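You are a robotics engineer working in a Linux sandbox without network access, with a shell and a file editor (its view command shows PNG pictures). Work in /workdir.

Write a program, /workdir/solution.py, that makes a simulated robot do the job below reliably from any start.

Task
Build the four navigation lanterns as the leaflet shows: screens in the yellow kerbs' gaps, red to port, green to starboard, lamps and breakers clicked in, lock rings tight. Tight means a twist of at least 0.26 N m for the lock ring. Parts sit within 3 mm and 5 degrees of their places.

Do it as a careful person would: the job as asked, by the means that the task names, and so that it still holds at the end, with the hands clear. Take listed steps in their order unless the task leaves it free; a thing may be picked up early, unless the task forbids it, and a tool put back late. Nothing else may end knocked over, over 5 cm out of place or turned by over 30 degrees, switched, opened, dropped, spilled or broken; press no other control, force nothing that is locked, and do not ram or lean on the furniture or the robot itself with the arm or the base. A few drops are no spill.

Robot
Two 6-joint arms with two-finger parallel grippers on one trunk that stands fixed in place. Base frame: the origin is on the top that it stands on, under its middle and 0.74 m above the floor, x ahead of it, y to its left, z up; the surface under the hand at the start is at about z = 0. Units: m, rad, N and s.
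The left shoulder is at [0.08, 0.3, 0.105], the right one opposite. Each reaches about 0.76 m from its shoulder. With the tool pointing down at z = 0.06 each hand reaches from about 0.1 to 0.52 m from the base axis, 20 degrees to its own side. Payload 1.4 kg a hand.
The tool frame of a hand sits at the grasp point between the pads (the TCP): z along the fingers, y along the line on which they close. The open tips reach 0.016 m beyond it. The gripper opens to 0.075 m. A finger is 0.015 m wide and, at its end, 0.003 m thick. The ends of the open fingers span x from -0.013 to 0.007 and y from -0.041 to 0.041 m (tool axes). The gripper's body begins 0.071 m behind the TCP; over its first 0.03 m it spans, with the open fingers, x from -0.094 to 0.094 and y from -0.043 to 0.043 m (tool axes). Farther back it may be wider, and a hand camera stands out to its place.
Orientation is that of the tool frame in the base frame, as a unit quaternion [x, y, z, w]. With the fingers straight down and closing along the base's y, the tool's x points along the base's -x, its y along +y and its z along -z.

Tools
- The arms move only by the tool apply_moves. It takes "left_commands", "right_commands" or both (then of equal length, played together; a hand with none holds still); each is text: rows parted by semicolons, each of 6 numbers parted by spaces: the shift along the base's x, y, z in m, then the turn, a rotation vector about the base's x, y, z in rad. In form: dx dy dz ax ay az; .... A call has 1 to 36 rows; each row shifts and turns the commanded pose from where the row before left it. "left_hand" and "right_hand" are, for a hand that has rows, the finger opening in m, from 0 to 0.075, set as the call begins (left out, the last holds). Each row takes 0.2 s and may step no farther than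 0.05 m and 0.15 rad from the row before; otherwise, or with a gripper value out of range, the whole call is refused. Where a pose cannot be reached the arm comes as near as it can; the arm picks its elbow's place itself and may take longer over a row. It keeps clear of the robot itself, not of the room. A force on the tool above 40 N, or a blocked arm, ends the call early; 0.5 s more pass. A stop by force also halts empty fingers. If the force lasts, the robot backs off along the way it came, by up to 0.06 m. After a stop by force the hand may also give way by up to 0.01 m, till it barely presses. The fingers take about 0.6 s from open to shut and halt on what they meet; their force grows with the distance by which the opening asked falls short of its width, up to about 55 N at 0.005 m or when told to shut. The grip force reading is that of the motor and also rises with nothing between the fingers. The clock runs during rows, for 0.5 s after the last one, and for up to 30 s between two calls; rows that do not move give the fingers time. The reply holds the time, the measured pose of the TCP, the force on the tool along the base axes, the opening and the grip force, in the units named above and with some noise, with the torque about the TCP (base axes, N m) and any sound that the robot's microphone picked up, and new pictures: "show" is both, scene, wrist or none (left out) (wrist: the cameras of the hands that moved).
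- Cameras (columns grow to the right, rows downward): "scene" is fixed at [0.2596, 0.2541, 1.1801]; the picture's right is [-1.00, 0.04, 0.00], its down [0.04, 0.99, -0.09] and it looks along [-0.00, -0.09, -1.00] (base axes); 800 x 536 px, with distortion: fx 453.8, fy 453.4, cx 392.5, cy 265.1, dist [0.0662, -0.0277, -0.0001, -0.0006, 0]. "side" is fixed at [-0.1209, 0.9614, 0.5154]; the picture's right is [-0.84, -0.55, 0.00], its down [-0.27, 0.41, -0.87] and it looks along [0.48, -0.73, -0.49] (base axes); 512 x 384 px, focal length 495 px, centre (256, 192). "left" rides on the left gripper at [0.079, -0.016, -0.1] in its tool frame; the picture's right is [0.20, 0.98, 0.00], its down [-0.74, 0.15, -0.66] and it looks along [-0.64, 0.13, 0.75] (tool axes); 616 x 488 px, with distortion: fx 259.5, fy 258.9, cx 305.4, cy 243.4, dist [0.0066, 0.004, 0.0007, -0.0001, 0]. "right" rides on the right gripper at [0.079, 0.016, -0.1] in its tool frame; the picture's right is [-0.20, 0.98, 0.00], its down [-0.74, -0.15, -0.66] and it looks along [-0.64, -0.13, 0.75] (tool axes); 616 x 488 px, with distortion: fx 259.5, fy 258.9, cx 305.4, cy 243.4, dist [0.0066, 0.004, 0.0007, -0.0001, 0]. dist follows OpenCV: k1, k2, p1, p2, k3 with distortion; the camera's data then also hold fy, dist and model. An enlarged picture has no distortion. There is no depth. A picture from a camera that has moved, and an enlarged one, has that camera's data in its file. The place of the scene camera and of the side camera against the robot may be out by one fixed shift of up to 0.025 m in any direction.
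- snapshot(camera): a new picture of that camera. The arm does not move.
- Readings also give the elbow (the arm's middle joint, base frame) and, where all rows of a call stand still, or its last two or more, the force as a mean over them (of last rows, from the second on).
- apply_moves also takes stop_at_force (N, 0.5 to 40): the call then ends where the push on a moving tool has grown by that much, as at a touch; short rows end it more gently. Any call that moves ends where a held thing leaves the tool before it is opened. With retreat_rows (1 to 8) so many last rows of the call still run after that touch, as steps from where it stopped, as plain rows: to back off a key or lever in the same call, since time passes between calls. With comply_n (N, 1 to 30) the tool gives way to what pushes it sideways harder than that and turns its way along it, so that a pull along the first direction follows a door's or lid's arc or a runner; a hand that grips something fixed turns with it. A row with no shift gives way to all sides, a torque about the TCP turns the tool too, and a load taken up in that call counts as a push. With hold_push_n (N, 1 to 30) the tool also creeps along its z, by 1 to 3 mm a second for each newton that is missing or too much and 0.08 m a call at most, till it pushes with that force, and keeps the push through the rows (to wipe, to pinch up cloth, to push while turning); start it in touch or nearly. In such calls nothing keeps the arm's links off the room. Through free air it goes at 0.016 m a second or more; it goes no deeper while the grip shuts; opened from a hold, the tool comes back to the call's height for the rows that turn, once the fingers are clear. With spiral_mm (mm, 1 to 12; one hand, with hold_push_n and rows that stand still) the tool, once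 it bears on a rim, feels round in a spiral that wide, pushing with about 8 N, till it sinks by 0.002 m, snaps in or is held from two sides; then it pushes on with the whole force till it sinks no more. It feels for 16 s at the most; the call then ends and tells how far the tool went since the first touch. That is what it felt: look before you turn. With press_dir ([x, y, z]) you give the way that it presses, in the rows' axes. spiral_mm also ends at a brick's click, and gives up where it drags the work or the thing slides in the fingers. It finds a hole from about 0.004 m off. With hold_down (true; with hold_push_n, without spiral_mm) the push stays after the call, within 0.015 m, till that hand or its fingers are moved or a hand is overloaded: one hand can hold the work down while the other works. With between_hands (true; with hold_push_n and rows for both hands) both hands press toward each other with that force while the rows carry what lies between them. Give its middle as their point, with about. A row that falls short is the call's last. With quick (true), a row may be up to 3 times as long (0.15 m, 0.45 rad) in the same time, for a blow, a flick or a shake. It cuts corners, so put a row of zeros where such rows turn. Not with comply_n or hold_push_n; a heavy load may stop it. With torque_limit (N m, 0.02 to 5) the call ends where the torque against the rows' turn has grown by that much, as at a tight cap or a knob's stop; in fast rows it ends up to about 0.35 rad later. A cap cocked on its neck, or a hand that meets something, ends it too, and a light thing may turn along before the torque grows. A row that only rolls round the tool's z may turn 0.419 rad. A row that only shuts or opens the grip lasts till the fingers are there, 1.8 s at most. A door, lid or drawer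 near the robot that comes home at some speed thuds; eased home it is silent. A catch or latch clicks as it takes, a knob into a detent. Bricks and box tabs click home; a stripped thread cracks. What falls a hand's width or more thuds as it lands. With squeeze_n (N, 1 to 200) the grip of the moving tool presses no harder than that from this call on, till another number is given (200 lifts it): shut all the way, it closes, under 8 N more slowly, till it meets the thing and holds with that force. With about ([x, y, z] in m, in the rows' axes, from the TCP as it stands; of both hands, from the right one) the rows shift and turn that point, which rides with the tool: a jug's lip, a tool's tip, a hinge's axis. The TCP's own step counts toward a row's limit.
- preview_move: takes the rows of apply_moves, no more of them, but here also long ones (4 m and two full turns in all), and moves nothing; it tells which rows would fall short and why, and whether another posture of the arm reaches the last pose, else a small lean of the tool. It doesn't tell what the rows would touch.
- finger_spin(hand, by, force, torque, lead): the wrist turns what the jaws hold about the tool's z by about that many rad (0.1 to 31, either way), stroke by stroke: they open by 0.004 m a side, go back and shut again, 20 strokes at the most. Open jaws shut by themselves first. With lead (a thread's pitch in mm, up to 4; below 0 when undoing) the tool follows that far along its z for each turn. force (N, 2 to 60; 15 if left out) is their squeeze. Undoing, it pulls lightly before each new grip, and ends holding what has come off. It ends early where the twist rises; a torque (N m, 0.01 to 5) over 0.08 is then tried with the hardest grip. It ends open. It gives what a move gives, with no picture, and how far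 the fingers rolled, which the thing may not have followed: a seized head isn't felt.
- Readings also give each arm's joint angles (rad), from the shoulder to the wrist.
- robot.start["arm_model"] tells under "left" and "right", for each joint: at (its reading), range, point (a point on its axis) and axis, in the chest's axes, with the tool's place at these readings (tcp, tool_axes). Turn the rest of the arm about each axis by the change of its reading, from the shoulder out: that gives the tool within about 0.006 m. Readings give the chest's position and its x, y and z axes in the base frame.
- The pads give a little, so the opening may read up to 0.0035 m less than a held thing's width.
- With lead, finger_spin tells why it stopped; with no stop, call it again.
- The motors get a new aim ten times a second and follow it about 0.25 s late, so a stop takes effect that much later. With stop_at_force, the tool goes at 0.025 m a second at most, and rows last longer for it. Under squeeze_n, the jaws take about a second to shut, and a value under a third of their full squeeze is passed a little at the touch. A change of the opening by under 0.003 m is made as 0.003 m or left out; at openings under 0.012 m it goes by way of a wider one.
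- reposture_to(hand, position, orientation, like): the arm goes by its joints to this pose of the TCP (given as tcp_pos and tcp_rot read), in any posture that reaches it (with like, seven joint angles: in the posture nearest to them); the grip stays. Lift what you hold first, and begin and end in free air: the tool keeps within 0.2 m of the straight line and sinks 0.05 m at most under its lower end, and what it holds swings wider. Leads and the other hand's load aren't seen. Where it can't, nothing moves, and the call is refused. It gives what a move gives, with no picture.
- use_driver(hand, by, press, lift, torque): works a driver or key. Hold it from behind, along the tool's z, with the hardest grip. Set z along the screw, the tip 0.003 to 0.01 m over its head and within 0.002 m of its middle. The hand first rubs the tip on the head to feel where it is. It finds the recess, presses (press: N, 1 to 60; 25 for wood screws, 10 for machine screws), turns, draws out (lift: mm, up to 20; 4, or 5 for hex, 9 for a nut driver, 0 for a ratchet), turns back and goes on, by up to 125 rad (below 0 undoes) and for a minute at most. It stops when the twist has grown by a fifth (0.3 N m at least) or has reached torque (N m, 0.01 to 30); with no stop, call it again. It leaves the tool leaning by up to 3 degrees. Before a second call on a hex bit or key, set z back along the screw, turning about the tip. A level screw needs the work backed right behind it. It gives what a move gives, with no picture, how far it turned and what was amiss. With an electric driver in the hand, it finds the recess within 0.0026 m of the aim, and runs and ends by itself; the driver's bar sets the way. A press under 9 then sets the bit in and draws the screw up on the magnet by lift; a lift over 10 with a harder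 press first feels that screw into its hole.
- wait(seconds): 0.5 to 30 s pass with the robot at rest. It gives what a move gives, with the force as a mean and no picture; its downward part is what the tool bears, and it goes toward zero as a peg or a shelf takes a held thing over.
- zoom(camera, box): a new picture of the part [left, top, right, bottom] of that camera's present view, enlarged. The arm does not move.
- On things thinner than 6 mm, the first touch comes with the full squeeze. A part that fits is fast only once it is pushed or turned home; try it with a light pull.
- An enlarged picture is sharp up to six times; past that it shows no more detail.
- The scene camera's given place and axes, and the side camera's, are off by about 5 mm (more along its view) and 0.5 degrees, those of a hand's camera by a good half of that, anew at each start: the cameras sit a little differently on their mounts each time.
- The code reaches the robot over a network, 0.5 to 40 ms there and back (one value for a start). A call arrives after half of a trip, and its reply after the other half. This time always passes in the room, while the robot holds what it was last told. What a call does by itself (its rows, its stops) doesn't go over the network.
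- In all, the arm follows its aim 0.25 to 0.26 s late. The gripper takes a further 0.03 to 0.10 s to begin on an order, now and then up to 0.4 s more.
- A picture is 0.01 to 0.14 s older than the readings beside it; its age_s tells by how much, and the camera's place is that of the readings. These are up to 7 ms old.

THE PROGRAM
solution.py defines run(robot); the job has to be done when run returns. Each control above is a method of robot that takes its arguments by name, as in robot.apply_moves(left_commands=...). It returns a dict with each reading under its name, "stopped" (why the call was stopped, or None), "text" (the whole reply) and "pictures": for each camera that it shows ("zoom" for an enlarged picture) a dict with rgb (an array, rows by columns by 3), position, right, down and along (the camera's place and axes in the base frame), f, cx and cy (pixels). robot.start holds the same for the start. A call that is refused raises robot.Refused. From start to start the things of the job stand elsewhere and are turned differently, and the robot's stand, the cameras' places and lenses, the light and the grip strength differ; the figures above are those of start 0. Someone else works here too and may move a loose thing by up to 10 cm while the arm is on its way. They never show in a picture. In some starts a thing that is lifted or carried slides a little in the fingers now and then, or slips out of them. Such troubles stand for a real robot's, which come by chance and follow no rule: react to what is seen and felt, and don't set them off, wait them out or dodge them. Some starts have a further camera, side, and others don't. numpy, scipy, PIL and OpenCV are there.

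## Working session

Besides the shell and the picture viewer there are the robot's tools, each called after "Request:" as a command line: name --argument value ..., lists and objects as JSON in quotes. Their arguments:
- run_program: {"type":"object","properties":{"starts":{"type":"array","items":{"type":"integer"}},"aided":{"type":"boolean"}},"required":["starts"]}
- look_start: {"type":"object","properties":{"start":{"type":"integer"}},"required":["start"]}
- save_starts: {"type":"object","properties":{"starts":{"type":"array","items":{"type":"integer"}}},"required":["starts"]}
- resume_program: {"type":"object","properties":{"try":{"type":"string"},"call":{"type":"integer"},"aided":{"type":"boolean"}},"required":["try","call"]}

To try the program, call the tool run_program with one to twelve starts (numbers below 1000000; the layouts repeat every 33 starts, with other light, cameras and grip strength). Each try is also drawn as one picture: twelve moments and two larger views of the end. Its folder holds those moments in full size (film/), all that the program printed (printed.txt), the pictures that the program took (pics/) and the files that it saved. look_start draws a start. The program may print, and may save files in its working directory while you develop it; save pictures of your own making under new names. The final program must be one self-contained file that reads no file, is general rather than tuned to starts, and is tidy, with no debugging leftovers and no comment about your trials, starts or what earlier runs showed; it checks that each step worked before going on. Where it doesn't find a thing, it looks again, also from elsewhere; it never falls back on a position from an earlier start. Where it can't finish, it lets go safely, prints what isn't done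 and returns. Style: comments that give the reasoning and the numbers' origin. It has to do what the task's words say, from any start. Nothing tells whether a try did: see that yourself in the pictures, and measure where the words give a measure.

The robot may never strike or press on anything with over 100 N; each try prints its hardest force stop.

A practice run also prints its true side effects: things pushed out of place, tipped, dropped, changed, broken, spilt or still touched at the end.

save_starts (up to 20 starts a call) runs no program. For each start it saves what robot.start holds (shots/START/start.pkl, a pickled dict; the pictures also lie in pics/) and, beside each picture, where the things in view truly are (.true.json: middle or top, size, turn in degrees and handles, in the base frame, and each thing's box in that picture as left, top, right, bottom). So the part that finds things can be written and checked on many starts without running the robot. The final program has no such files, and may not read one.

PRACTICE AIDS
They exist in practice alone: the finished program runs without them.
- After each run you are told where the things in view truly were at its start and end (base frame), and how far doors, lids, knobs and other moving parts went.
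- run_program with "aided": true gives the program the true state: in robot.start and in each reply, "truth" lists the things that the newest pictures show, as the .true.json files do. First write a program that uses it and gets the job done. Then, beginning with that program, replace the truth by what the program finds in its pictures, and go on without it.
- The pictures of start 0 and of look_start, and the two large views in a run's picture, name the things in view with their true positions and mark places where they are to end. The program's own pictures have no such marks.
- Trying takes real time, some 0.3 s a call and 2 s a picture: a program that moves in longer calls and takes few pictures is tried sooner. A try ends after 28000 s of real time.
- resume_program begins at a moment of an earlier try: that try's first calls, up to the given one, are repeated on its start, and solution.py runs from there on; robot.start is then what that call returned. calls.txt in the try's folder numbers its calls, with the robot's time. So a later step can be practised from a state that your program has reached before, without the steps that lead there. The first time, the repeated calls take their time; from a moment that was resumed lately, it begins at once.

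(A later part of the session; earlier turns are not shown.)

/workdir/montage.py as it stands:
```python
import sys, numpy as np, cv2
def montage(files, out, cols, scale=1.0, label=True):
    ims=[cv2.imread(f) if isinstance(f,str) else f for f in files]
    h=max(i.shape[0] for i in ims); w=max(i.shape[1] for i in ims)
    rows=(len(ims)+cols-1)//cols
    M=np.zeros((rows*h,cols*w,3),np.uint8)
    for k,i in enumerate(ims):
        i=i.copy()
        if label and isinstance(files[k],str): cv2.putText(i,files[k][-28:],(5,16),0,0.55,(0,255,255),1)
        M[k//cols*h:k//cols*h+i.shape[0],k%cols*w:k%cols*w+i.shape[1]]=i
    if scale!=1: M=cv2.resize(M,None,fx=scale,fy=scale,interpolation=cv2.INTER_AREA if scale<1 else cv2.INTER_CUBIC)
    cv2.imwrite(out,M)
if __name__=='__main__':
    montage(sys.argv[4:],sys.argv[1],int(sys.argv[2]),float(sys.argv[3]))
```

View /workdir/tmp/m.jpg

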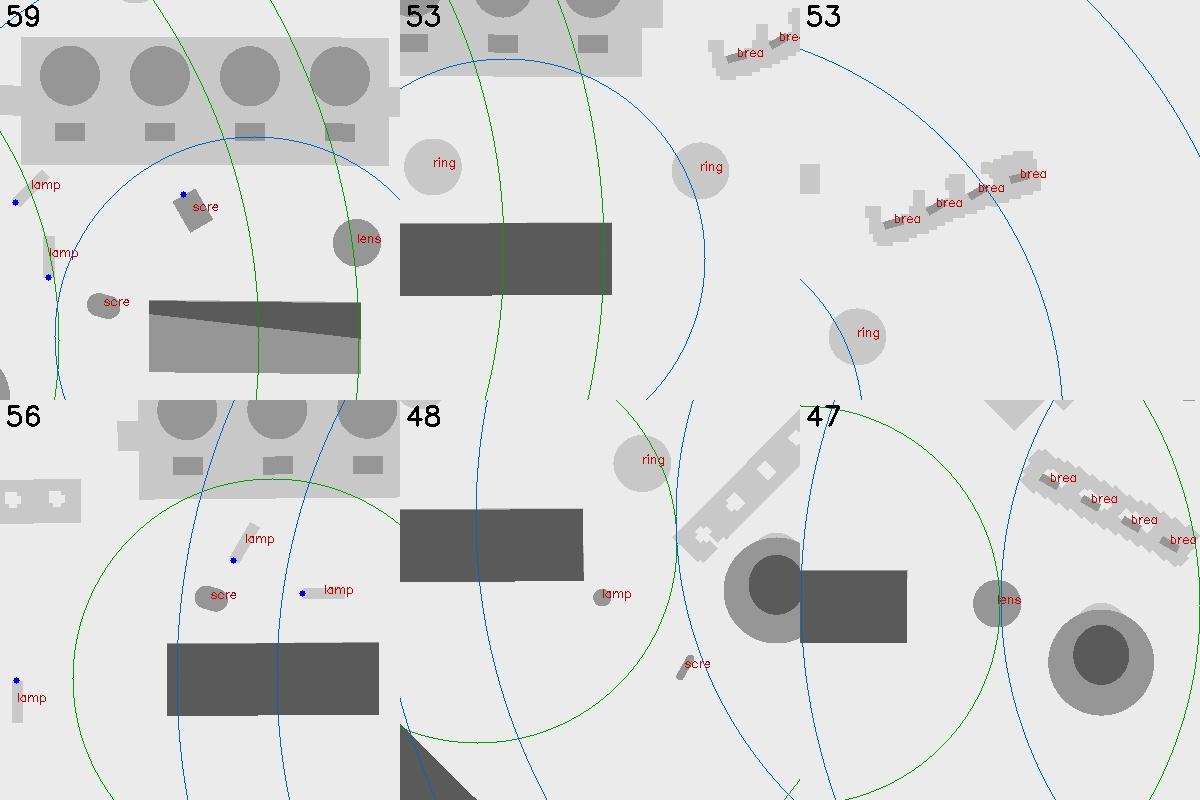

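View /workdir/tmp/m2.jpg

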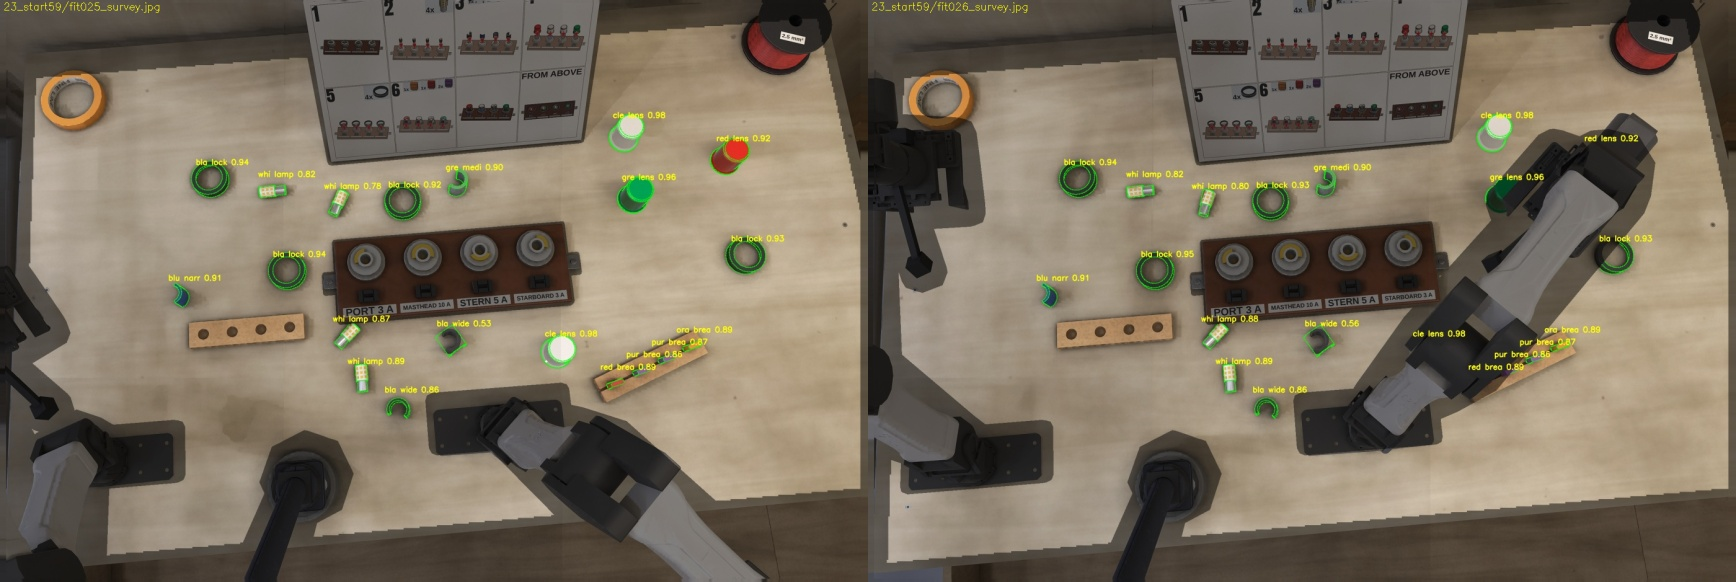

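```bash
cd /workdir; echo 51; sed -n 164,213p runs/023_start51/log.txt | cut -c1-190; echo 56; sed -n 216,275p runs/023_start56/log.txt | cut -c1-190
```

```text
51
   in seat [-1.4 -1.4  0.4  0.0 -0.1  0.0]
   seated #75 c371 0.68 137 [-1.8 -1.6  3.8 -2.0  4.8 -0.9] [0.62, 0.68]
   sight #76 c372 0.91 464 [-0.3 -0.3  0.2 -0.0 -0.0 -0.1] 
   seated #77 c373 0.66 113 [ 0.4 -1.7 -0.3 -2.6  5.4  4.4] [0.66, 0.69]
   sight #78 c374 0.91 465 [-0.0  0.0  0.0 -0.0 -0.0 -0.0] 
   at grip [ 0.7 -0.8  0.3 -0.1 -0.1  0.1]
   gripped 30.1 of 30.1 14.1
   hold #79 c380 0.94 81 [ 1.4  0.0 -0.5 -0.0 -0.5 -0.2] 
   sight #80 c382 0.91 441 [ 0.1 -0.0  0.1 -0.0  0.1 -0.0] 
   !! c383 stopped in row 8 (left hand): the held thing left the tool; the commanded pose is now the measured one
masthead narrow screen: the left arm stopped: stopped in row 8 (left hand): the held thing left the tool; the commanded pose is now the measured one
   survey #81 c396 scene 20 20 []
== stern medium screen t=698 cpu=71
   grey medium screen 0.87 [549.0 360.8  18.0] [('L', 25, 25, 34, 0.0, 8.2, 445, 214), ('L', 14, 14, 34, 0.0, 8.2, 325, 5)]
   locate #82 c402 0.99 187 [ 2.6 -0.8  1.8 -0.0 -0.0 -6.6] 
   at grip [ 0.9 -0.7  4.5  0.0 -0.3 -0.3]
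   gripped 32.5 of 33.7 14.0
   hold #83 c409 0.97 137 [ 1.4 -0.1 -0.1 -0.0 -0.5  0.2] 
   set down [-0.2 -0.7  2.1 -0.3 -0.3 -0.3]
   grey medium screen 1.00 [445.2 220.9  18.0] [('L', 14, 14, 34, 0.0, 8.2, 325, 5)]
   locate #84 c419 0.86 247 [ 0.8 -1.0  0.6 -0.1 -0.5 -2.8] 
   at grip [-0.3 -1.2  0.9  0.0 -0.2 -0.4]
   gripped 32.9 of 33.7 13.2
   hold #85 c426 0.92 204 [-1.3  0.0  0.3  0.3  0.2  0.5] 
   sight #86 c428 0.94 369 [-0.4 -0.7 -0.2 -0.1  0.1 -0.1] 
   over [ 0.5  0.3 -0.1 -0.0  0.1  0.1]
   down 0.4 [ 0.9 -1.0  5.0 -0.4 -0.5 -0.2]
   feel 0 [ 0.4  0.8 -4.5  0.3  0.4 -0.0]
   down -3.0 [0.7 0.2 0.4 0.1 0.2 0.1]
   sight #87 c439 0.93 406 [ 1.7  1.0 -0.2 -0.0 -0.1  0.3] 
   hold #88 c440 0.83 184 [-0.1  0.0  0.2 -0.0 -0.4  0.1] 
   in seat [-0.4 -0.2  0.3  0.1 -0.2 -0.2]
   seated #89 c444 0.89 227 [-1.0  0.3  0.1 -0.0 -0.7 -0.3] [0.89, 0.66]
== starboard wide screen t=795 cpu=80
   black wide screen 0.88 [169.3 -48.2  18.0] [('R', 0, 0, 34, 0.0, 7.4, 325, -84)]
   locate #90 c449 0.96 190 [-0.0  0.5 -1.2 -0.1 -0.3  7.6] 
   at grip [ 0.8  0.3  0.1  0.1  0.1 -0.2]
   gripped 32.9 of 33.7 14.4
   hold #91 c458 0.88 161 [ 1.5 -0.1 -0.3  0.2  0.2  0.2] 
   sight #92 c460 0.9 215 [ 0.6 -0.6 -0.6 -0.1 -0.0 -0.1] 
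   over [ 0.3 -0.2 -0.3 -0.2  0.1 -0.1]
   down 0.4 [ 0.2  0.3  1.7 -0.0  0.2 -0.1]
   down -3.0 [ 0.2  0.2  0.0 -0.0  0.2 -0.1]
   sight #93 c469 0.9 209 [-0.3  0.8 -0.1 -0.0  0.1  0.2] 
   hold #94 c470 0.83 145 [-0.1 -0.0  0.1 -0.0  0.1 -0.0] 
   in seat [ 0.7 -0.7  0.4 -0.1  0.0 -0.2]
   seated #95 c474 0.87 176 [ 0.4 -1.2  0.1  0.2 -0.4 -0.1] [0.87, 0.86]
== masthead narrow screen t=843 cpu=81
masthead narrow screen: no arm can bring the part there
== masthead narrow screen t=843 cpu=92
56
   in seat [ 1.5 -0.6  0.2  0.0 -0.2 -0.3]
   seated #96 c482 0.94 200 [ 1.3 -0.7  0.2  0.1 -0.3 -0.4] [0.94, 0.94]
== starboard wide screen t=915 cpu=184
   black wide screen 0.89 [145.8 351.2  18.0] [('L', 15, 15, 7, 2.0, 12.1, 176, 31), ('L', 0, 0, 34, 0.0, 7.2, 336, 105)]
   locate #97 c486 0.89 193 [-0.7 -2.4 -0.6 -0.2 -0.2  2.7] 
   at grip [ 0.6 -0.1  5.5 -0.3 -0.2 -0.2]
starboard wide screen: the fingers came down on something at the black wide screen
   survey #98 c501 scene 20 20 []
== starboard wide screen t=950 cpu=209
   black wide screen 0.88 [145.8 351.2  18.0] [('L', 20, 20, 7, 2.0, 13.4, 167, 31), ('L', 0, 0, 34, 0.0, 7.2, 336, 105)]
   locate #99 c504 0.9 214 [-1.4 -1.2 -0.6  0.0  0.1  2.3] 
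   at grip [ 0.1  0.5  6.1  0.2  0.1 -0.1]
starboard wide screen: the fingers came down on something at the black wide screen
   survey #100 c519 scene 20 20 []
== starboard wide screen t=994 cpu=233
   black wide screen 0.90 [145.8 351.2  18.0] [('L', 35, 35, 7, 2.0, 13.3, 96, 88), ('L', 0, 0, 34, 0.0, 7.4, 336, 105)]
   locate #101 c522 0.93 177 [-0.4 -2.4 -0.3 -0.1 -0.1  2.7] 
   at grip [-2.4 -5.5 10.2 -2.0  0.9  0.1]
starboard wide screen: the fingers came down on something at the black wide screen
   survey #102 c537 scene 20 20 []
== starboard wide screen t=1033 cpu=257
   black wide screen 0.85 [142.7 344.7  18.0] [('L', 35, 35, 7, 2.0, 18.0, 92, 95), ('L', 0, 0, 34, 0.0, 7.7, 336, 105)]
   locate #103 c540 0.89 163 [-0.6 -2.5 -0.4 -0.1 -0.2  3.5] 
   at grip [-3.3 -2.6  9.9 -1.1  1.5 -0.2]
starboard wide screen: the fingers came down on something at the black wide screen
   survey #104 c555 scene 20 20 []
== starboard wide screen t=1072 cpu=280
   black wide screen 0.78 [138.6 341.2  18.0] [('L', 45, 45, 7, 2.0, 21.3, 94, 88), ('L', 6, 6, 34, 0.0, 7.6, 336, 105)]
   locate #105 c558 0.83 169 [ 0.3 -2.3 -0.4 -0.1 -0.3  2.8] 
   at grip [-1.0 -6.1 12.3 -2.9  0.6  0.1]
starboard wide screen: the fingers came down on something at the black wide screen
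   survey #106 c573 scene 20 20 []
== starboard wide screen t=1110 cpu=304
   black wide screen 0.74 [138.1 337.7  18.0] [('L', 10, 10, 7, 2.0, 17.9, 177, 33), ('L', 0, 0, 34, 0.0, 7.2, 336, 105)]
   locate #107 c576 0.96 201 [ -1.0  -5.5  -0.8  -0.1  -0.2 -26.8] 
   !! c579 left hand out of reach, approached as far as the arm can: row 1 (row 1: the arm would meet the robot's body; short by 0.006 m and 0.0 rad)
starboard wide screen: the left arm stopped: out of reach
   survey #108 c591 scene 20 20 []
== starboard wide screen t=1148 cpu=327
   black wide screen 0.75 [138.6 336.3  18.0] [('L', 15, 15, 7, 2.0, 18.3, 177, 33), ('L', 0, 0, 34, 0.0, 7.2, 336, 105)]
   locate #109 c594 0.94 199 [ -1.5  -3.9  -0.6  -0.2  -0.2 -11.7] 
   at grip [ 0.2  0.1  6.1 -0.0 -0.3 -0.4]
starboard wide screen: the fingers came down on something at the black wide screen
   survey #110 c610 scene 20 20 []
== starboard wide screen t=1188 cpu=349
   black wide screen 0.71 [138.1 337.7  18.0] [('L', 30, 30, 7, 2.0, 22.6, 96, 88), ('L', 0, 0, 34, 0.0, 7.4, 336, 105)]
   locate #111 c613 0.94 186 [ -0.9  -3.5  -0.4   0.1   0.1 -26.8] 
   !! c616 left hand out of reach, approached as far as the arm can: row 3 (row 3: the arm would meet the robot's body; short by 0.003 m and 0.0 rad)
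starboard wide screen: the left arm stopped: out of reach
   survey #112 c628 scene 20 20 []
== port lens t=1231 cpu=372
   red lens 0.92 [ 471.0 -105.2   25.0] [('L', 35, 35, 42, 0.0, 15.4, 334, 375)]
   locate #113 c633 0.94 296 [ 0.7  1.8 -1.6  0.2 -0.1  0.0] 
   at grip [-0.6  0.5 -0.5  0.0  0.0 -0.2]
   gripped 41.2 of 42.0 15.5
   hold #114 c640 0.91 257 [-0.6  0.6  0.5  0.1 -0.1  0.1] 
   sight #115 c642 0.81 130 [-0.3 -0.5 -0.0  0.1  0.2 -0.0] 
   over [-0.3 -0.2 -1.0 -0.1  0.0  0.1]
   down 31.0 [ 0.7 -0.5 32.4  0.1 -0.2 -0.4]
   down 0.4 [ 0.4  0.5  0.5  0.1 -0.0  0.1]
```

```bash
cd /workdir; echo 53; grep -n "survey" runs/023_start53/log.txt | awk 'NR<12||NR%25==0' | cut -c1-150; sed -n 296,302p runs/023_start53/log.txt | cut -c1-190;  sed -n 455,463p runs/023_start53/log.txt | cut -c1-190; sed -n 700,709p runs/023_start53/log.txt | cut -c1-190; echo 48; grep -n survey runs/023_start48/log.txt | head -5;  sed -n 115,134p runs/023_start48/log.txt | cut -c1-190
```

```text
53
29:   survey #26 c69 scene 19 19 []
30:   survey #27 c81 scene 19 19 []
31:   survey #28 c91 scene 19 19 []
32:   survey #29 c103 scene 19 19 []
33:   survey #30 c115 scene 19 19 []
34:   survey #31 c118 right 19 19 []
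35:   survey #32 c122 left 19 19 []
36:   survey #33 c124 left 19 19 []
37:   survey #34 c128 right 19 19 []
38:   survey #35 c130 right 19 19 []
39:   survey #36 c132 right 19 19 []
87:   survey #61 c284 right 19 20 ['clear lens 0.48']
315:   survey #159 c864 left 19 20 ['clear lens 0.53']
359:   survey #190 c1051 right 19 20 ['clear lens 0.55']
390:   survey #215 c1209 scene 19 20 ['clear lens 0.55']
420:   survey #240 c1322 right 19 20 ['clear lens 0.55']
450:   survey #265 c1482 left 19 20 ['clear lens 0.55']
713:   survey #336 c2091 scene 19 20 ['clear lens 0.55']
740:   survey #361 c2201 right 19 20 ['clear lens 0.55']
770:   survey #386 c2361 right 19 20 ['clear lens 0.55']
802:   survey #411 c2519 scene 19 20 ['clear lens 0.55']
830:   survey #436 c2629 left 19 20 ['clear lens 0.55']
   hold #143 c774 0.91 279 [ 0.0  0.0 -0.1 -0.0  0.0 -0.0] 
   in seat [-0.2 -0.7  0.5 -0.0 -0.2  0.0]
   seated #144 c778 0.85 320 [-1.0 -0.3  1.6  0.6  0.2 -0.0] [0.85, 0.85]
== stern lens t=1494 cpu=338
stern lens: no arm can bring the part there
   survey #145 c790 scene 19 20 ['clear lens 0.53']
   survey #146 c802 scene 19 20 ['clear lens 0.53']
   survey #270 c1495 right 19 20 ['clear lens 0.55']
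== port lock ring t=2914 cpu=840
   black lock ring 0.94 [340.3 114.1   7.1] [('R', 0, 0, 58, 0.0, 8.1, 343, -93)]
   locate #271 c1499 0.84 296 [-1.3 -1.6 -1.1  0.7  0.2  0.2] 
   at grip [ 1.5  0.6  5.1  0.5 -0.4 -0.2]
port lock ring: the fingers came down on something at the black lock ring
   survey #272 c1516 scene 19 20 ['clear lens 0.55']
   survey #273 c1528 scene 19 20 ['clear lens 0.55']
   survey #274 c1538 scene 19 20 ['clear lens 0.55']
   hold #329 c2016 0.8 68 [ 0.4  0.2 -0.7  0.4  0.2  0.1] 
   in seat [-0.7 -0.0  0.5 -0.6 -0.1 -0.5]
   seated #330 c2020 0.88 92 [-1.2  0.0  1.5 -0.3  0.9 -2.7] [0.88, 0.63]
   sight #331 c2022 0.95 366 [ 0.0 -0.1 -0.4 -0.0 -0.0  0.2] 
   press 12 [-0.0 -0.5  0.1 -0.2 -0.3 -0.3] [-0.8, 1.4, 12.0]
   !! c2030 heard: snap
   press 16 [ 0.2 -0.5 -1.1  0.0 -0.1 -0.4] [2.3, -0.3, 17.7]
== starboard breaker t=3770 cpu=910
starboard breaker: no arm can bring the part there
   survey #332 c2045 scene 19 20 ['clear lens 0.55']
48
32:   survey #25 c67 scene 20 20 ['white lamp 0.59', 'blue narrow screen 0.63']
   !! c266 heard: snap
   press 20 [ 0.4  0.5 -5.1  0.2  0.5 -0.5] [2.5, 1.8, 17.4]
== starboard lamp t=578 cpu=144
starboard lamp: the left arm has no free way there
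== starboard lamp t=601 cpu=163
starboard lamp: the right arm has no free way there
== starboard lamp t=622 cpu=183
   locate #54 c278 1.0 114 [ 1.1 -0.6  1.1  0.4 -0.2 -1.1] 
   at grip [ 0.6 -0.3  1.0 -0.2 -0.1 -0.1]
   gripped 5.9 of 7.0 18.2
   hold #55 c285 0.97 103 [-0.6  0.4 -0.9 -2.2 -3.1 -1.5] 
   set down [ 0.6  1.2  1.2  0.5 -0.4 -0.3]
   locate #56 c296 0.8 296 [-1.3 -1.6 -0.6  0.3  0.6  0.1] 
   at grip [-0.1 -0.8  0.5 -0.2  0.1 -0.4]
   gripped 57.0 of 58.0 21.1
   hold #57 c303 0.85 285 [-0.1  0.1 -0.1  0.0 -0.1  0.0] 
   set down [-0.2 -0.5 -0.6 -0.2 -0.0 -0.1]
starboard lamp: no arm can bring the part there
== starboard lamp t=725 cpu=217
starboard lamp: no arm can bring the part there
```

```bash
cd /workdir; sed -n 148,164p runs/023_start51/log.txt | cut -c1-160; python - <<'E'
import cv2,numpy as np
from montage import montage
fs=['023_start51/fit073_hold','023_start51/fit075_seated','023_start51/fit077_seated','023_start51/fit079_hold','023_start56/fit097_locate','023_start56/fit101_locate']
import glob
montage([glob.glob(f'runs/{f[:-5]}*jpg'.replace('_se*','*').replace('_s*','*').replace('_l*','*'))[0] for f in fs],'tmp/m.jpg',3,.8)
montage([f'runs/023_start53/fit0{k}_survey.jpg' for k in (26,28)],'tmp/m2.jpg',2,.6)
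montage([f'runs/023_start53/fit0{k}_survey.jpg' for k in range(31,40)]+['runs/023_start53/fit061_survey.jpg','runs/023_start53/fit159_survey.jpg','runs/023_start53/fit190_survey.jpg'],'tmp/m3.jpg',4,.65)
E
```

```text
   sight #67 c340 0.85 232 [ 0.5 -0.2 -0.2  0.1 -0.1  0.0] 
   hold #68 c341 0.93 150 [ 0.0  0.0 -0.0 -0.0 -0.0  0.1] 
   in seat [-1.0 -0.6  0.1 -0.0 -0.0 -0.1]
   seated #69 c345 0.95 183 [-1.4 -0.1 -0.2 -0.1 -0.2  0.1] [0.95, 0.63]
== masthead narrow screen t=635 cpu=62
   blue narrow screen 0.78 [464.5 338.9  18.0] [('L', 6, 6, 31, 0.0, 8.0, 325, 95)]
   locate #70 c349 0.99 138 [ 1.6  1.1  1.1 -0.0 -0.5 -8.3] 
   at grip [-0.0 -0.2  0.4 -0.0 -0.3 -0.2]
   gripped 30.1 of 31.1 13.4
   hold #71 c357 0.93 82 [ 1.9 -0.0 -0.2  0.1  0.1  0.4] 
   sight #72 c359 0.92 445 [ 0.3 -0.9 -0.2 -0.2  0.1 -0.2] 
   over [-0.1  0.1  0.4 -0.1  0.1 -0.1]
   down 0.4 [-1.6 -0.7  1.4  0.1 -0.1  0.1]
   down -3.0 [-1.2 -1.0 -0.3  0.1  0.0  0.1]
   sight #73 c366 0.95 414 [ 0.3  0.5 -0.3  0.0  0.0  0.1] 
   hold #74 c367 0.92 82 [ 0.0 -0.0 -0.1  0.0 -0.1  0.1] 
   in seat [-1.4 -1.4  0.4  0.0 -0.1  0.0]Traceback (most recent call last):
  File "<stdin>", line 5, in <module>
IndexError: list index out of range
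```

View /workdir/tmp/m.jpg

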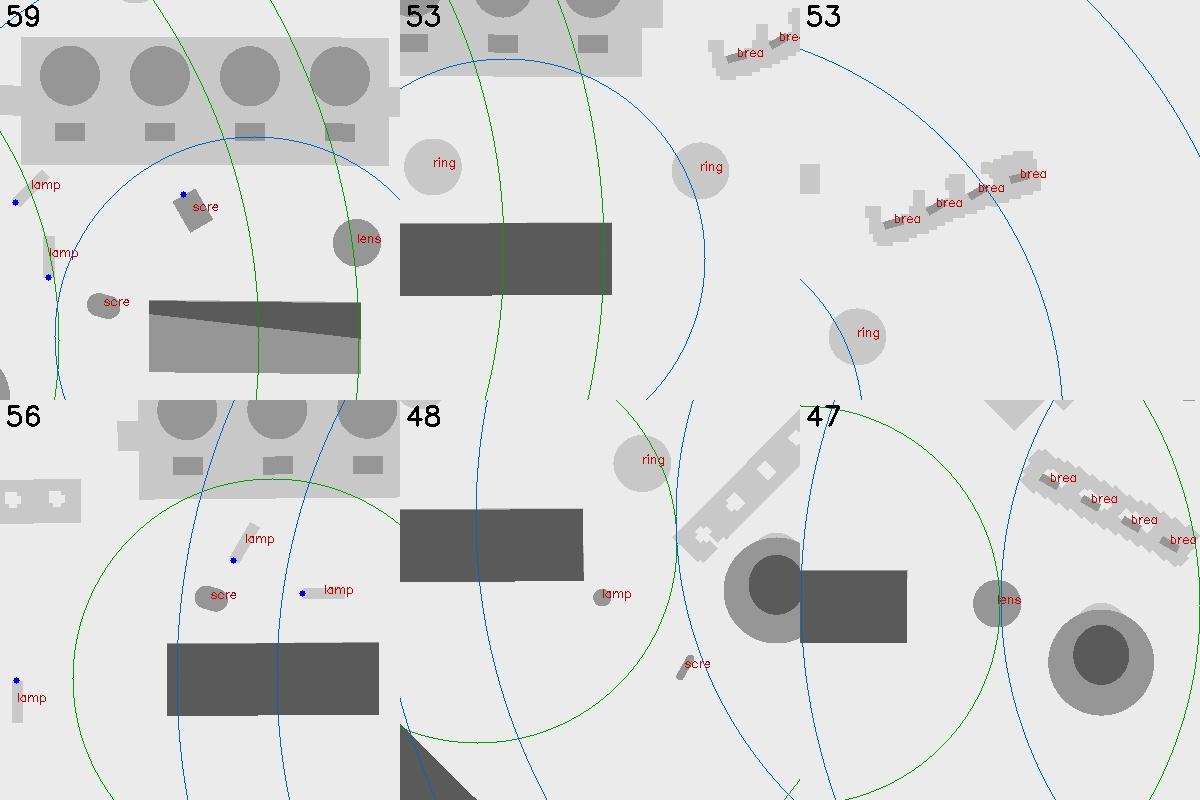

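View /workdir/tmp/m2.jpg

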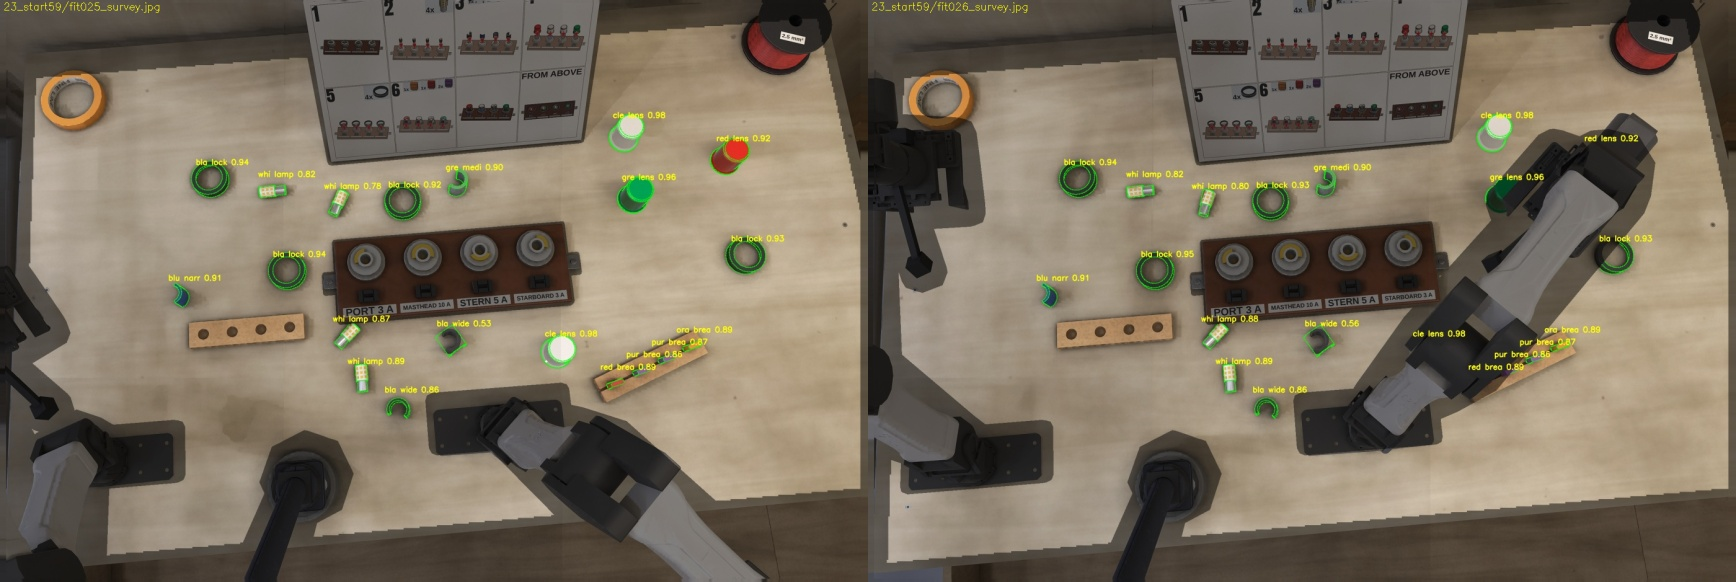

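View /workdir/tmp/m3.jpg

```text
The path /workdir/tmp/m3.jpg does not exist. Please provide a valid path.
```

```bash
cd /workdir; python - <<'E'
import cv2,numpy as np,glob
from montage import montage
fs=[(51,74),(51,75),(51,77),(51,79),(56,97),(56,101)]
montage([glob.glob(f'runs/023_start{s}/fit{k:03d}_*jpg')[0] for s,k in fs],'tmp/m.jpg',3,.7)
montage([f'runs/023_start53/fit0{k}_survey.jpg' for k in (26,28)],'tmp/m2.jpg',2,.5)
montage([f'runs/023_start53/fit0{k}_survey.jpg' for k in range(31,40)]+['runs/023_start53/fit061_survey.jpg','runs/023_start53/fit159_survey.jpg','runs/023_start53/fit190_survey.jpg'],'tmp/m3.jpg',4,.6)
E
ls tmp/m3.jpg
```

```text
tmp/m3.jpg
```

View /workdir/tmp/m.jpg

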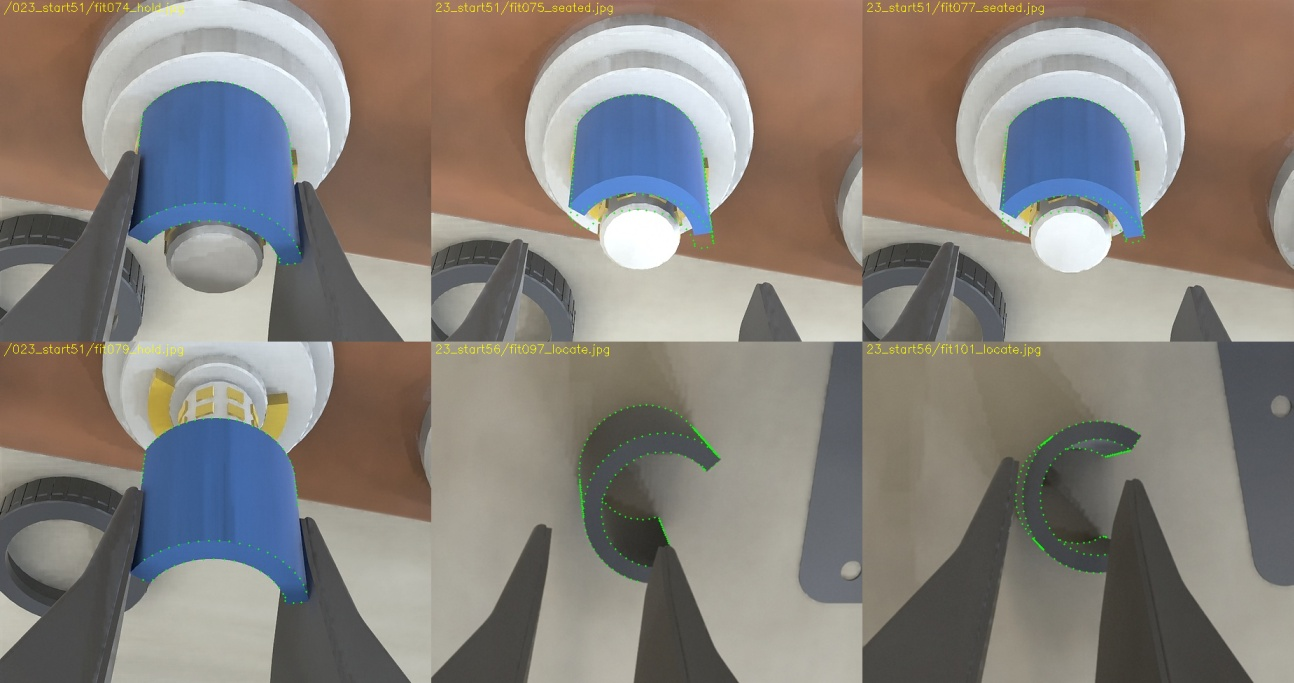

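View /workdir/tmp/m2.jpg

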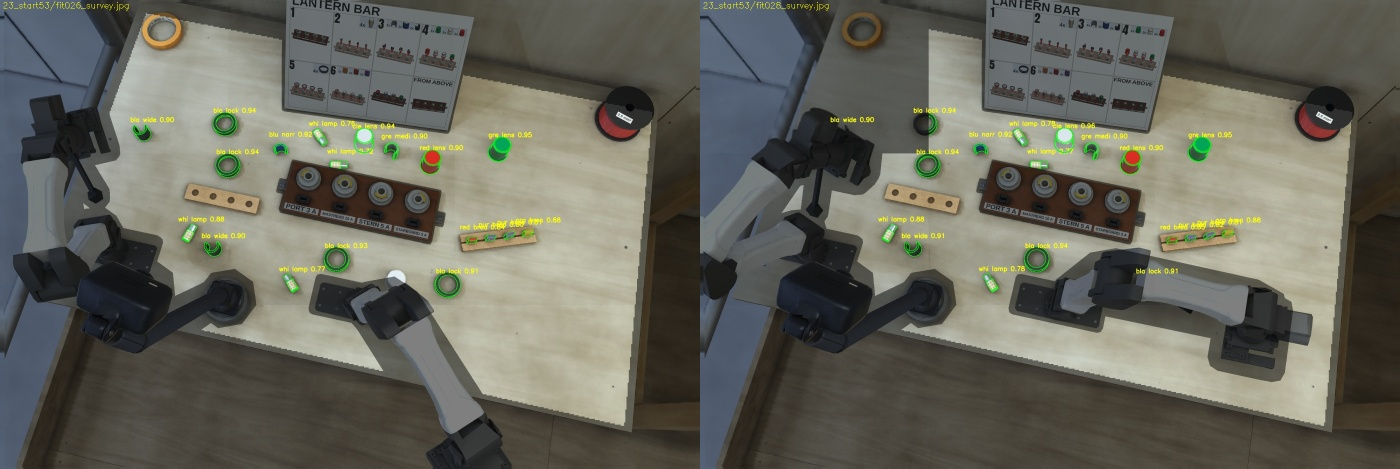

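View /workdir/tmp/m3.jpg

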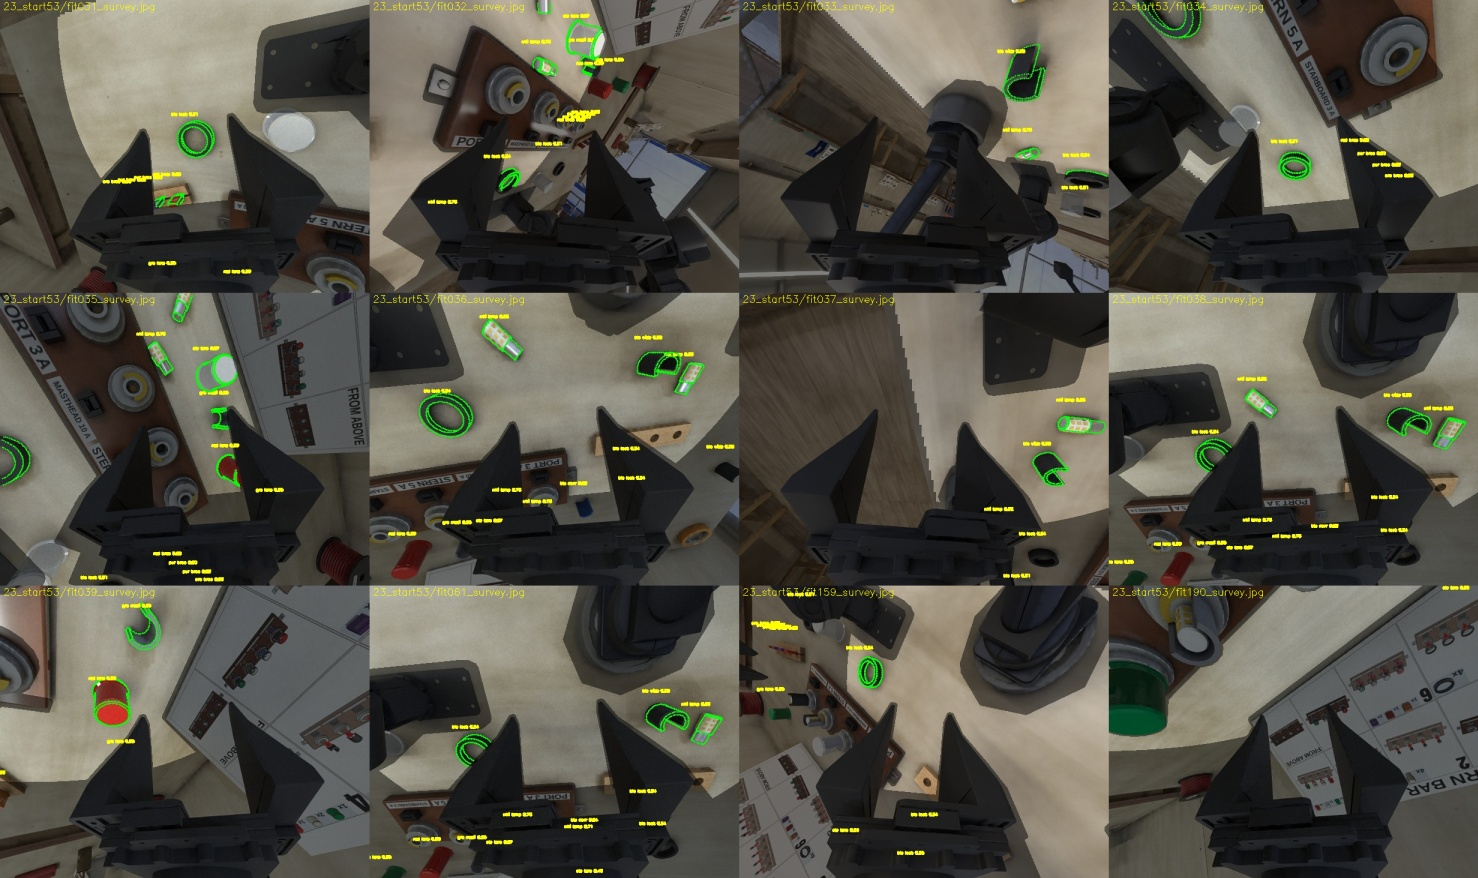

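```bash
cd /workdir; grep -h "at grip" runs/02[13]_*/log.txt | tr -d '[]' | awk '{z=int($5+10.5)-10; n[z]++} END{for(k in n) print k,n[k]}' | sort -n | tr '\n' ';'; echo; grep -H -A1 "at grip" runs/02[13]_*/log.txt | awk '/at grip/{s=$0; gsub(/[][]/," ",s); split(s,a," "); if(a[6]>3.9){print; getline; print "      ",$0}}' | cut -c1-150 | sed 's/runs.//;s/.log.txt//' | head -50; sed -n 483,490p runs/023_start56/calls.txt | cut -c1-400
```

```text
-3 4;-2 12;-1 82;0 329;1 181;2 37;3 18;4 18;5 6;6 6;7 2;8 1;10 2;12 1;20 1;
021_start101:   at grip [ 1.7 -1.1  4.3 -0.2  0.0 -0.1]
       021_start101-   gripped 57.4 of 58.0 20.8
021_start101:   at grip [ 1.3 -0.3  4.5  0.3 -0.4 -0.1]
       021_start101-   gripped 57.0 of 57.0 21.2
021_start102:   at grip [ 1.1 -1.0  6.6 -0.3 -0.4 -0.0]
       021_start102-stern lamp: the fingers came down on something at the white lamp
021_start78:   at grip [ 0.8 -1.8  4.2 -0.2 -0.2 -0.2]
       021_start78-   gripped 41.4 of 42.0 19.9
021_start80:   at grip [ 1.9  0.5 20.0  0.1 -0.5  0.1]
       021_start80-stern medium screen: the fingers came down on something at the grey medium screen
021_start80:   at grip [ 2.3  0.2  4.0  0.2 -0.6 -0.1]
       021_start80-   gripped 7.3 of 7.0 30.7
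021_start80:   at grip [-0.9 -0.8  6.3 -0.7 -0.0 -0.3]
       021_start80-masthead lock ring: the fingers came down on something at the black lock ring
021_start81:   at grip [ 1.0 -1.0  6.8 -0.0 -0.2 -0.1]
       021_start81-port lens: the fingers came down on something at the red lens
021_start81:   at grip [ 0.4 -0.7  4.4 -0.1 -0.1 -0.1]
       021_start81-   gripped 57.2 of 58.0 21.1
021_start83:   at grip [0.8 0.7 4.4 0.1 0.0 0.0]
       021_start83-   gripped 16.9 of 18.0 25.7
021_start83:   at grip [ 1.3  0.9  4.6  0.4 -0.2 -0.2]
       021_start83-   gripped 57.1 of 58.0 22.9
023_start41:   at grip [ 1.7 -0.5  4.4 -0.1 -0.5 -0.0]
       023_start41-   gripped 57.2 of 58.0 23.8
023_start42:stern lamp: the white lamp lies beyond the reach of that grip
       023_start42-== starboard lamp t=429 cpu=126
023_start42:   at grip [ 2.0  1.4  4.9  0.4 -0.2 -0.1]
       023_start42-   gripped 41.0 of 42.0 28.8
023_start42:   at grip [ 2.1  0.8  5.5  0.5 -0.5 -0.0]
       023_start42-port lamp: the fingers came down on something at the white lamp
023_start42:port lamp: the white lamp lies beyond the reach of that grip
       023_start42-== port lamp t=724 cpu=188
023_start47:   at grip [ 0.0 -1.2  4.8 -0.1  0.0  0.0]
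       023_start47-   gripped 16.7 of 18.0 28.8
023_start47:   at grip [-0.1 -0.5  4.3  0.0 -0.2 -0.2]
       023_start47-   gripped 7.3 of 7.0 31.0
023_start47:starboard wide screen: the black wide screen lies beyond the reach of that grip
       023_start47-== starboard wide screen t=907 cpu=154
023_start51:   at grip [ 0.9 -0.7  4.5  0.0 -0.3 -0.3]
       023_start51-   gripped 32.5 of 33.7 14.0
023_start52:   at grip [ 1.4  0.1  5.8  0.5 -0.2 -0.5]
       023_start52-port lamp: the fingers came down on something at the white lamp
023_start52:   at grip [ 1.0  0.9  7.8  0.6 -0.5 -0.3]
       023_start52-starboard lamp: the fingers came down on something at the white lamp
023_start52:   at grip [-5.9 -3.9  4.2 -1.3  1.4 -0.7]
       023_start52-   gripped 17.0 of 18.0 28.5
023_start53:   at grip [ 1.5  0.6  5.1  0.5 -0.4 -0.2]
       023_start53-port lock ring: the fingers came down on something at the black lock ring
023_start56:   at grip [ 0.6 -0.1  5.5 -0.3 -0.2 -0.2]
       023_start56-starboard wide screen: the fingers came down on something at the black wide screen
483 811.1 s apply_moves
484 811.1 s zoom
485 813.3 s apply_moves
486 815.4 s apply_moves
487 816.9 s apply_moves
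488 818.2 s apply_moves
489 820.3 s apply_moves
490 822.0 s apply_moves
```

```bash
cd /workdir; sed -n '250,256p;305,313p;455,503p;570,583p' runs/023_start47/log.txt | grep -v "survey" | cut -c1-230
```

```text
   seated #99 c536 0.88 233 [ 0.7  0.2  0.1 -0.2 -0.1 -0.1] [0.88, 0.88]
== port lens t=979 cpu=155
   red lens 0.88 [ 44.8 106.4  25.0] [('L', 20, 20, 42, 0.0, 10.2, 505, 252)]
   locate #100 c540 0.01 283 [  6.6 -10.8   0.0  -0.0   0.0  -0.0] 
port lens: the red lens is not where it was
== masthead lens t=986 cpu=157
   seated #119 c628 0.95 322 [-1.5 -0.4  0.1 -0.3 -0.5  0.0] [0.95, 0.39]
== port lens t=1116 cpu=159
   red lens 0.82 [-30.2 104.5  25.0] [('L', 20, 20, 42, 0.0, 10.7, 505, 252)]
   locate #120 c633 0.98 302 [-0.7 -2.5  1.4 -0.6  0.7 -0.0] 
   at grip [-0.6  0.6 -0.3  0.2 -0.0 -0.2]
   gripped 41.3 of 42.0 19.9
   !! c639 stopped in row 12 (left hand): the arm was blocked (forearm on the robot's body); the commanded pose is now the measured one
port lens: the left arm stopped: stopped in row 12 (left hand): the arm was blocked (forearm on the robot's body); the commanded pose is now the measured one
   lag left [-4.3 -7.6 -0.5 -1.2 -0.2  0.0]
   turn 740 0.39 [-2.6 -2.2 -3.5  0.2  0.8  2.7] [-3.3, -0.8, 0.1] 0.0575
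   turn 744 0.56 [-1.8 -1.7 -2.4 -0.0  0.7  2.7] [6.5, -2.9, 2.8] 0.057
   seated #149 c920 0.81 185 [-0.6 -0.9  0.7 -1.1 -1.4 -0.0] [0.81, 0.79]
== stern lock ring t=1577 cpu=170
   rake 6.9 left [747.7 231.2  13.6 631.2 186.9  19.0] [58.0 50.0 46.0 42.0 38.0 34.0 30.0] [-1.0 68.1 50.4  6.9 -5.2 88.9]
   lag left [ 9.0 -6.3 27.3  0.1 -3.3 -0.0]
   locate #150 c925 0.88 251 [11.7  0.7 -3.2 -0.2  0.1  0.0] 
   rake 30.6 left [750.4 232.8  13.1 590.2 172.3  19.8] [58.0 50.0 42.0 38.0 34.0 26.0 18.0] [ -9.6  68.8  49.0   7.5   2.1 -86.3]
   !! c927 left hand out of reach, approached as far as the arm can: row 12 (row 12: joint 6 at its end (1 is at the shoulder); short by 0.004 m and 0.122 rad)
stern lock ring: the left arm stopped: out of reach
   lag left [-25.6 -22.6 -62.9  -0.8   9.0  -2.5]
   lag left [-4.7 -6.7  3.1 -1.2 -0.3  1.1]
== starboard lock ring t=1614 cpu=182
   rake 9.5 left [755.8 230.6  16.3 639.4 187.1  21.7] [58.0 54.0 50.0 42.0 38.0 34.0 30.0] [-0.9 70.7 44.5 10.1 -5.3 89.0]
   lag left [-0.6 -7.5 12.5 -0.5 -0.5 -0.3]
   locate #152 c952 0.88 295 [ 3.4  0.2 -1.4 -0.3  0.1 -0.0] 
   rake 31.8 left [759.2 230.8  14.9 597.9 170.5  21.2] [58.0 54.0 46.0 42.0 34.0 30.0 22.0] [ -9.6  72.2  41.7  11.4   2.1 -86.3]
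   !! c954 left hand out of reach, approached as far as the arm can: row 12 (row 12: joint 6 at its end (1 is at the shoulder); short by 0.003 m and 0.14 rad)
starboard lock ring: the left arm stopped: out of reach
   lag left [-14.5 -14.9 -31.4   0.0   4.7   2.0]
== stern lock ring t=1660 cpu=194
   rake 12.2 left [768.6 229.1  15.3 606.8 168.9  22.2] [62.0 54.0 46.0 42.0 34.0 30.0 26.0] [-1.0 74.0 41.4  5.8 -5.4 89.3]
   !! c976 stopped in row 3 (left hand): the force on the tool passed its limit at 40 N (the readings are from after the stop); the commanded pose is now the measured one
stern lock ring: the left arm stopped: stopped in row 3 (left hand): the force on the tool passed its limit at 40 N (the readings are from after the stop); the commanded pose is now the measured one
   lag left [ -0.5   0.3 -15.8   0.0   1.1   0.1]
   lag left [ -0.4  -0.4 -13.0  -0.0   1.4  -0.0]
== starboard lock ring t=1683 cpu=198
   rake 5.8 left [704.0 445.2  16.2 609.7 363.5  19.9] [46.0 42.0 38.0 34.0 30.0 26.0 22.0] [  8.1  64.3  48.1  25.0   1.9 -85.6]
   lag left [ 3.3 -1.0 33.6 -0.2 -0.6 -0.2]
   locate #154 c982 0.11 283 [10.2  1.4  0.8 -0.0  0.0 -0.0] 
starboard lock ring: the black lock ring is not where it was
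   lag left [ -1.5  -0.0 -13.2  -0.2   2.3   0.1]
== stern lock ring t=1698 cpu=203
   rake 5.0 left [728.1 449.0  34.9 612.3 406.1  40.8] [58.0 50.0 46.0 42.0 38.0 30.0 26.0] [  8.0  63.5  54.5   7.3   2.4 -86.4]
   locate #156 c988 0.1 329 [14.7 -6.8  3.1 -0.0 -0.0 -8.1] 
stern lock ring: the black lock ring is not where it was
== starboard lock ring t=1707 cpu=208
   rake 6.3 left [713.6 445.6  15.4 619.0 363.9  19.5] [50.0 46.0 42.0 38.0 34.0 30.0 26.0] [  8.0  64.5  50.7  18.2   2.1 -85.9]
   lag left [ 8.9  1.6 21.9  0.6 -2.9 -0.4]
   locate #158 c994 0.79 264 [ 1.9  4.3 -1.8 -0.1 -0.5 -0.0] 
   rake 30.0 left [707.5 448.1  17.1 575.7 335.9  21.3] [46.0 42.0 34.0 30.0 26.0 22.0 18.0] [17.2 65.8 44.9 26.7 -4.6 88.0]
   !! c996 left hand out of reach, approached as far as the arm can: row 12 (row 12: joint 6 at its end (1 is at the shoulder); short by 0.003 m and 0.122 rad)
starboard lock ring: the left arm stopped: out of reach
   lag left [-19.5   5.1 -35.0   1.8  -6.4  -1.1]
   lag left [ 1.1 -0.1 11.8 -0.5 -1.0 -0.4]
   locate #170 c1143 0.88 297 [ 3.9 -0.4 -1.2 -0.1 -0.1 -0.0] 
   rake 53.6 left [763.5 229.6  16.9 603.4 288.5  24.6] [62.0 54.0 46.0 38.0 34.0 26.0 18.0] [-1.0 71.7 45.7  3.9 -5.4 89.2]
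   lag left [ 1.3  5.5 -7.6  0.1 -0.5 -0.2]
   rake 37.7 left [773.6 229.0  18.0 602.8 228.8  25.7] [62.0 58.0 50.0 42.0 34.0 26.0 18.0] [-1.0 76.2 36.2  8.8 -5.4 89.3]
   lag left [ 3.3  0.4 10.7  0.3 -1.4  0.3]
   locate #172 c1172 0.89 303 [ 4.5 -2.4 -1.1 -0.3  0.2 -0.0] 
   rake 179.3 left [777.6 226.7  15.9 606.3 226.6  24.3] [66.0 58.0 50.0 42.0 34.0 30.0 22.0] [-1.1 76.3 40.1  0.8 -5.5 89.5]
   lag left [  0.6   1.7 -12.0   0.1   0.1   0.7]
starboard lock ring: no arm reaches the ring
== starboard lock ring t=2039 cpu=245
starboard lock ring: no arm reaches the ring
```

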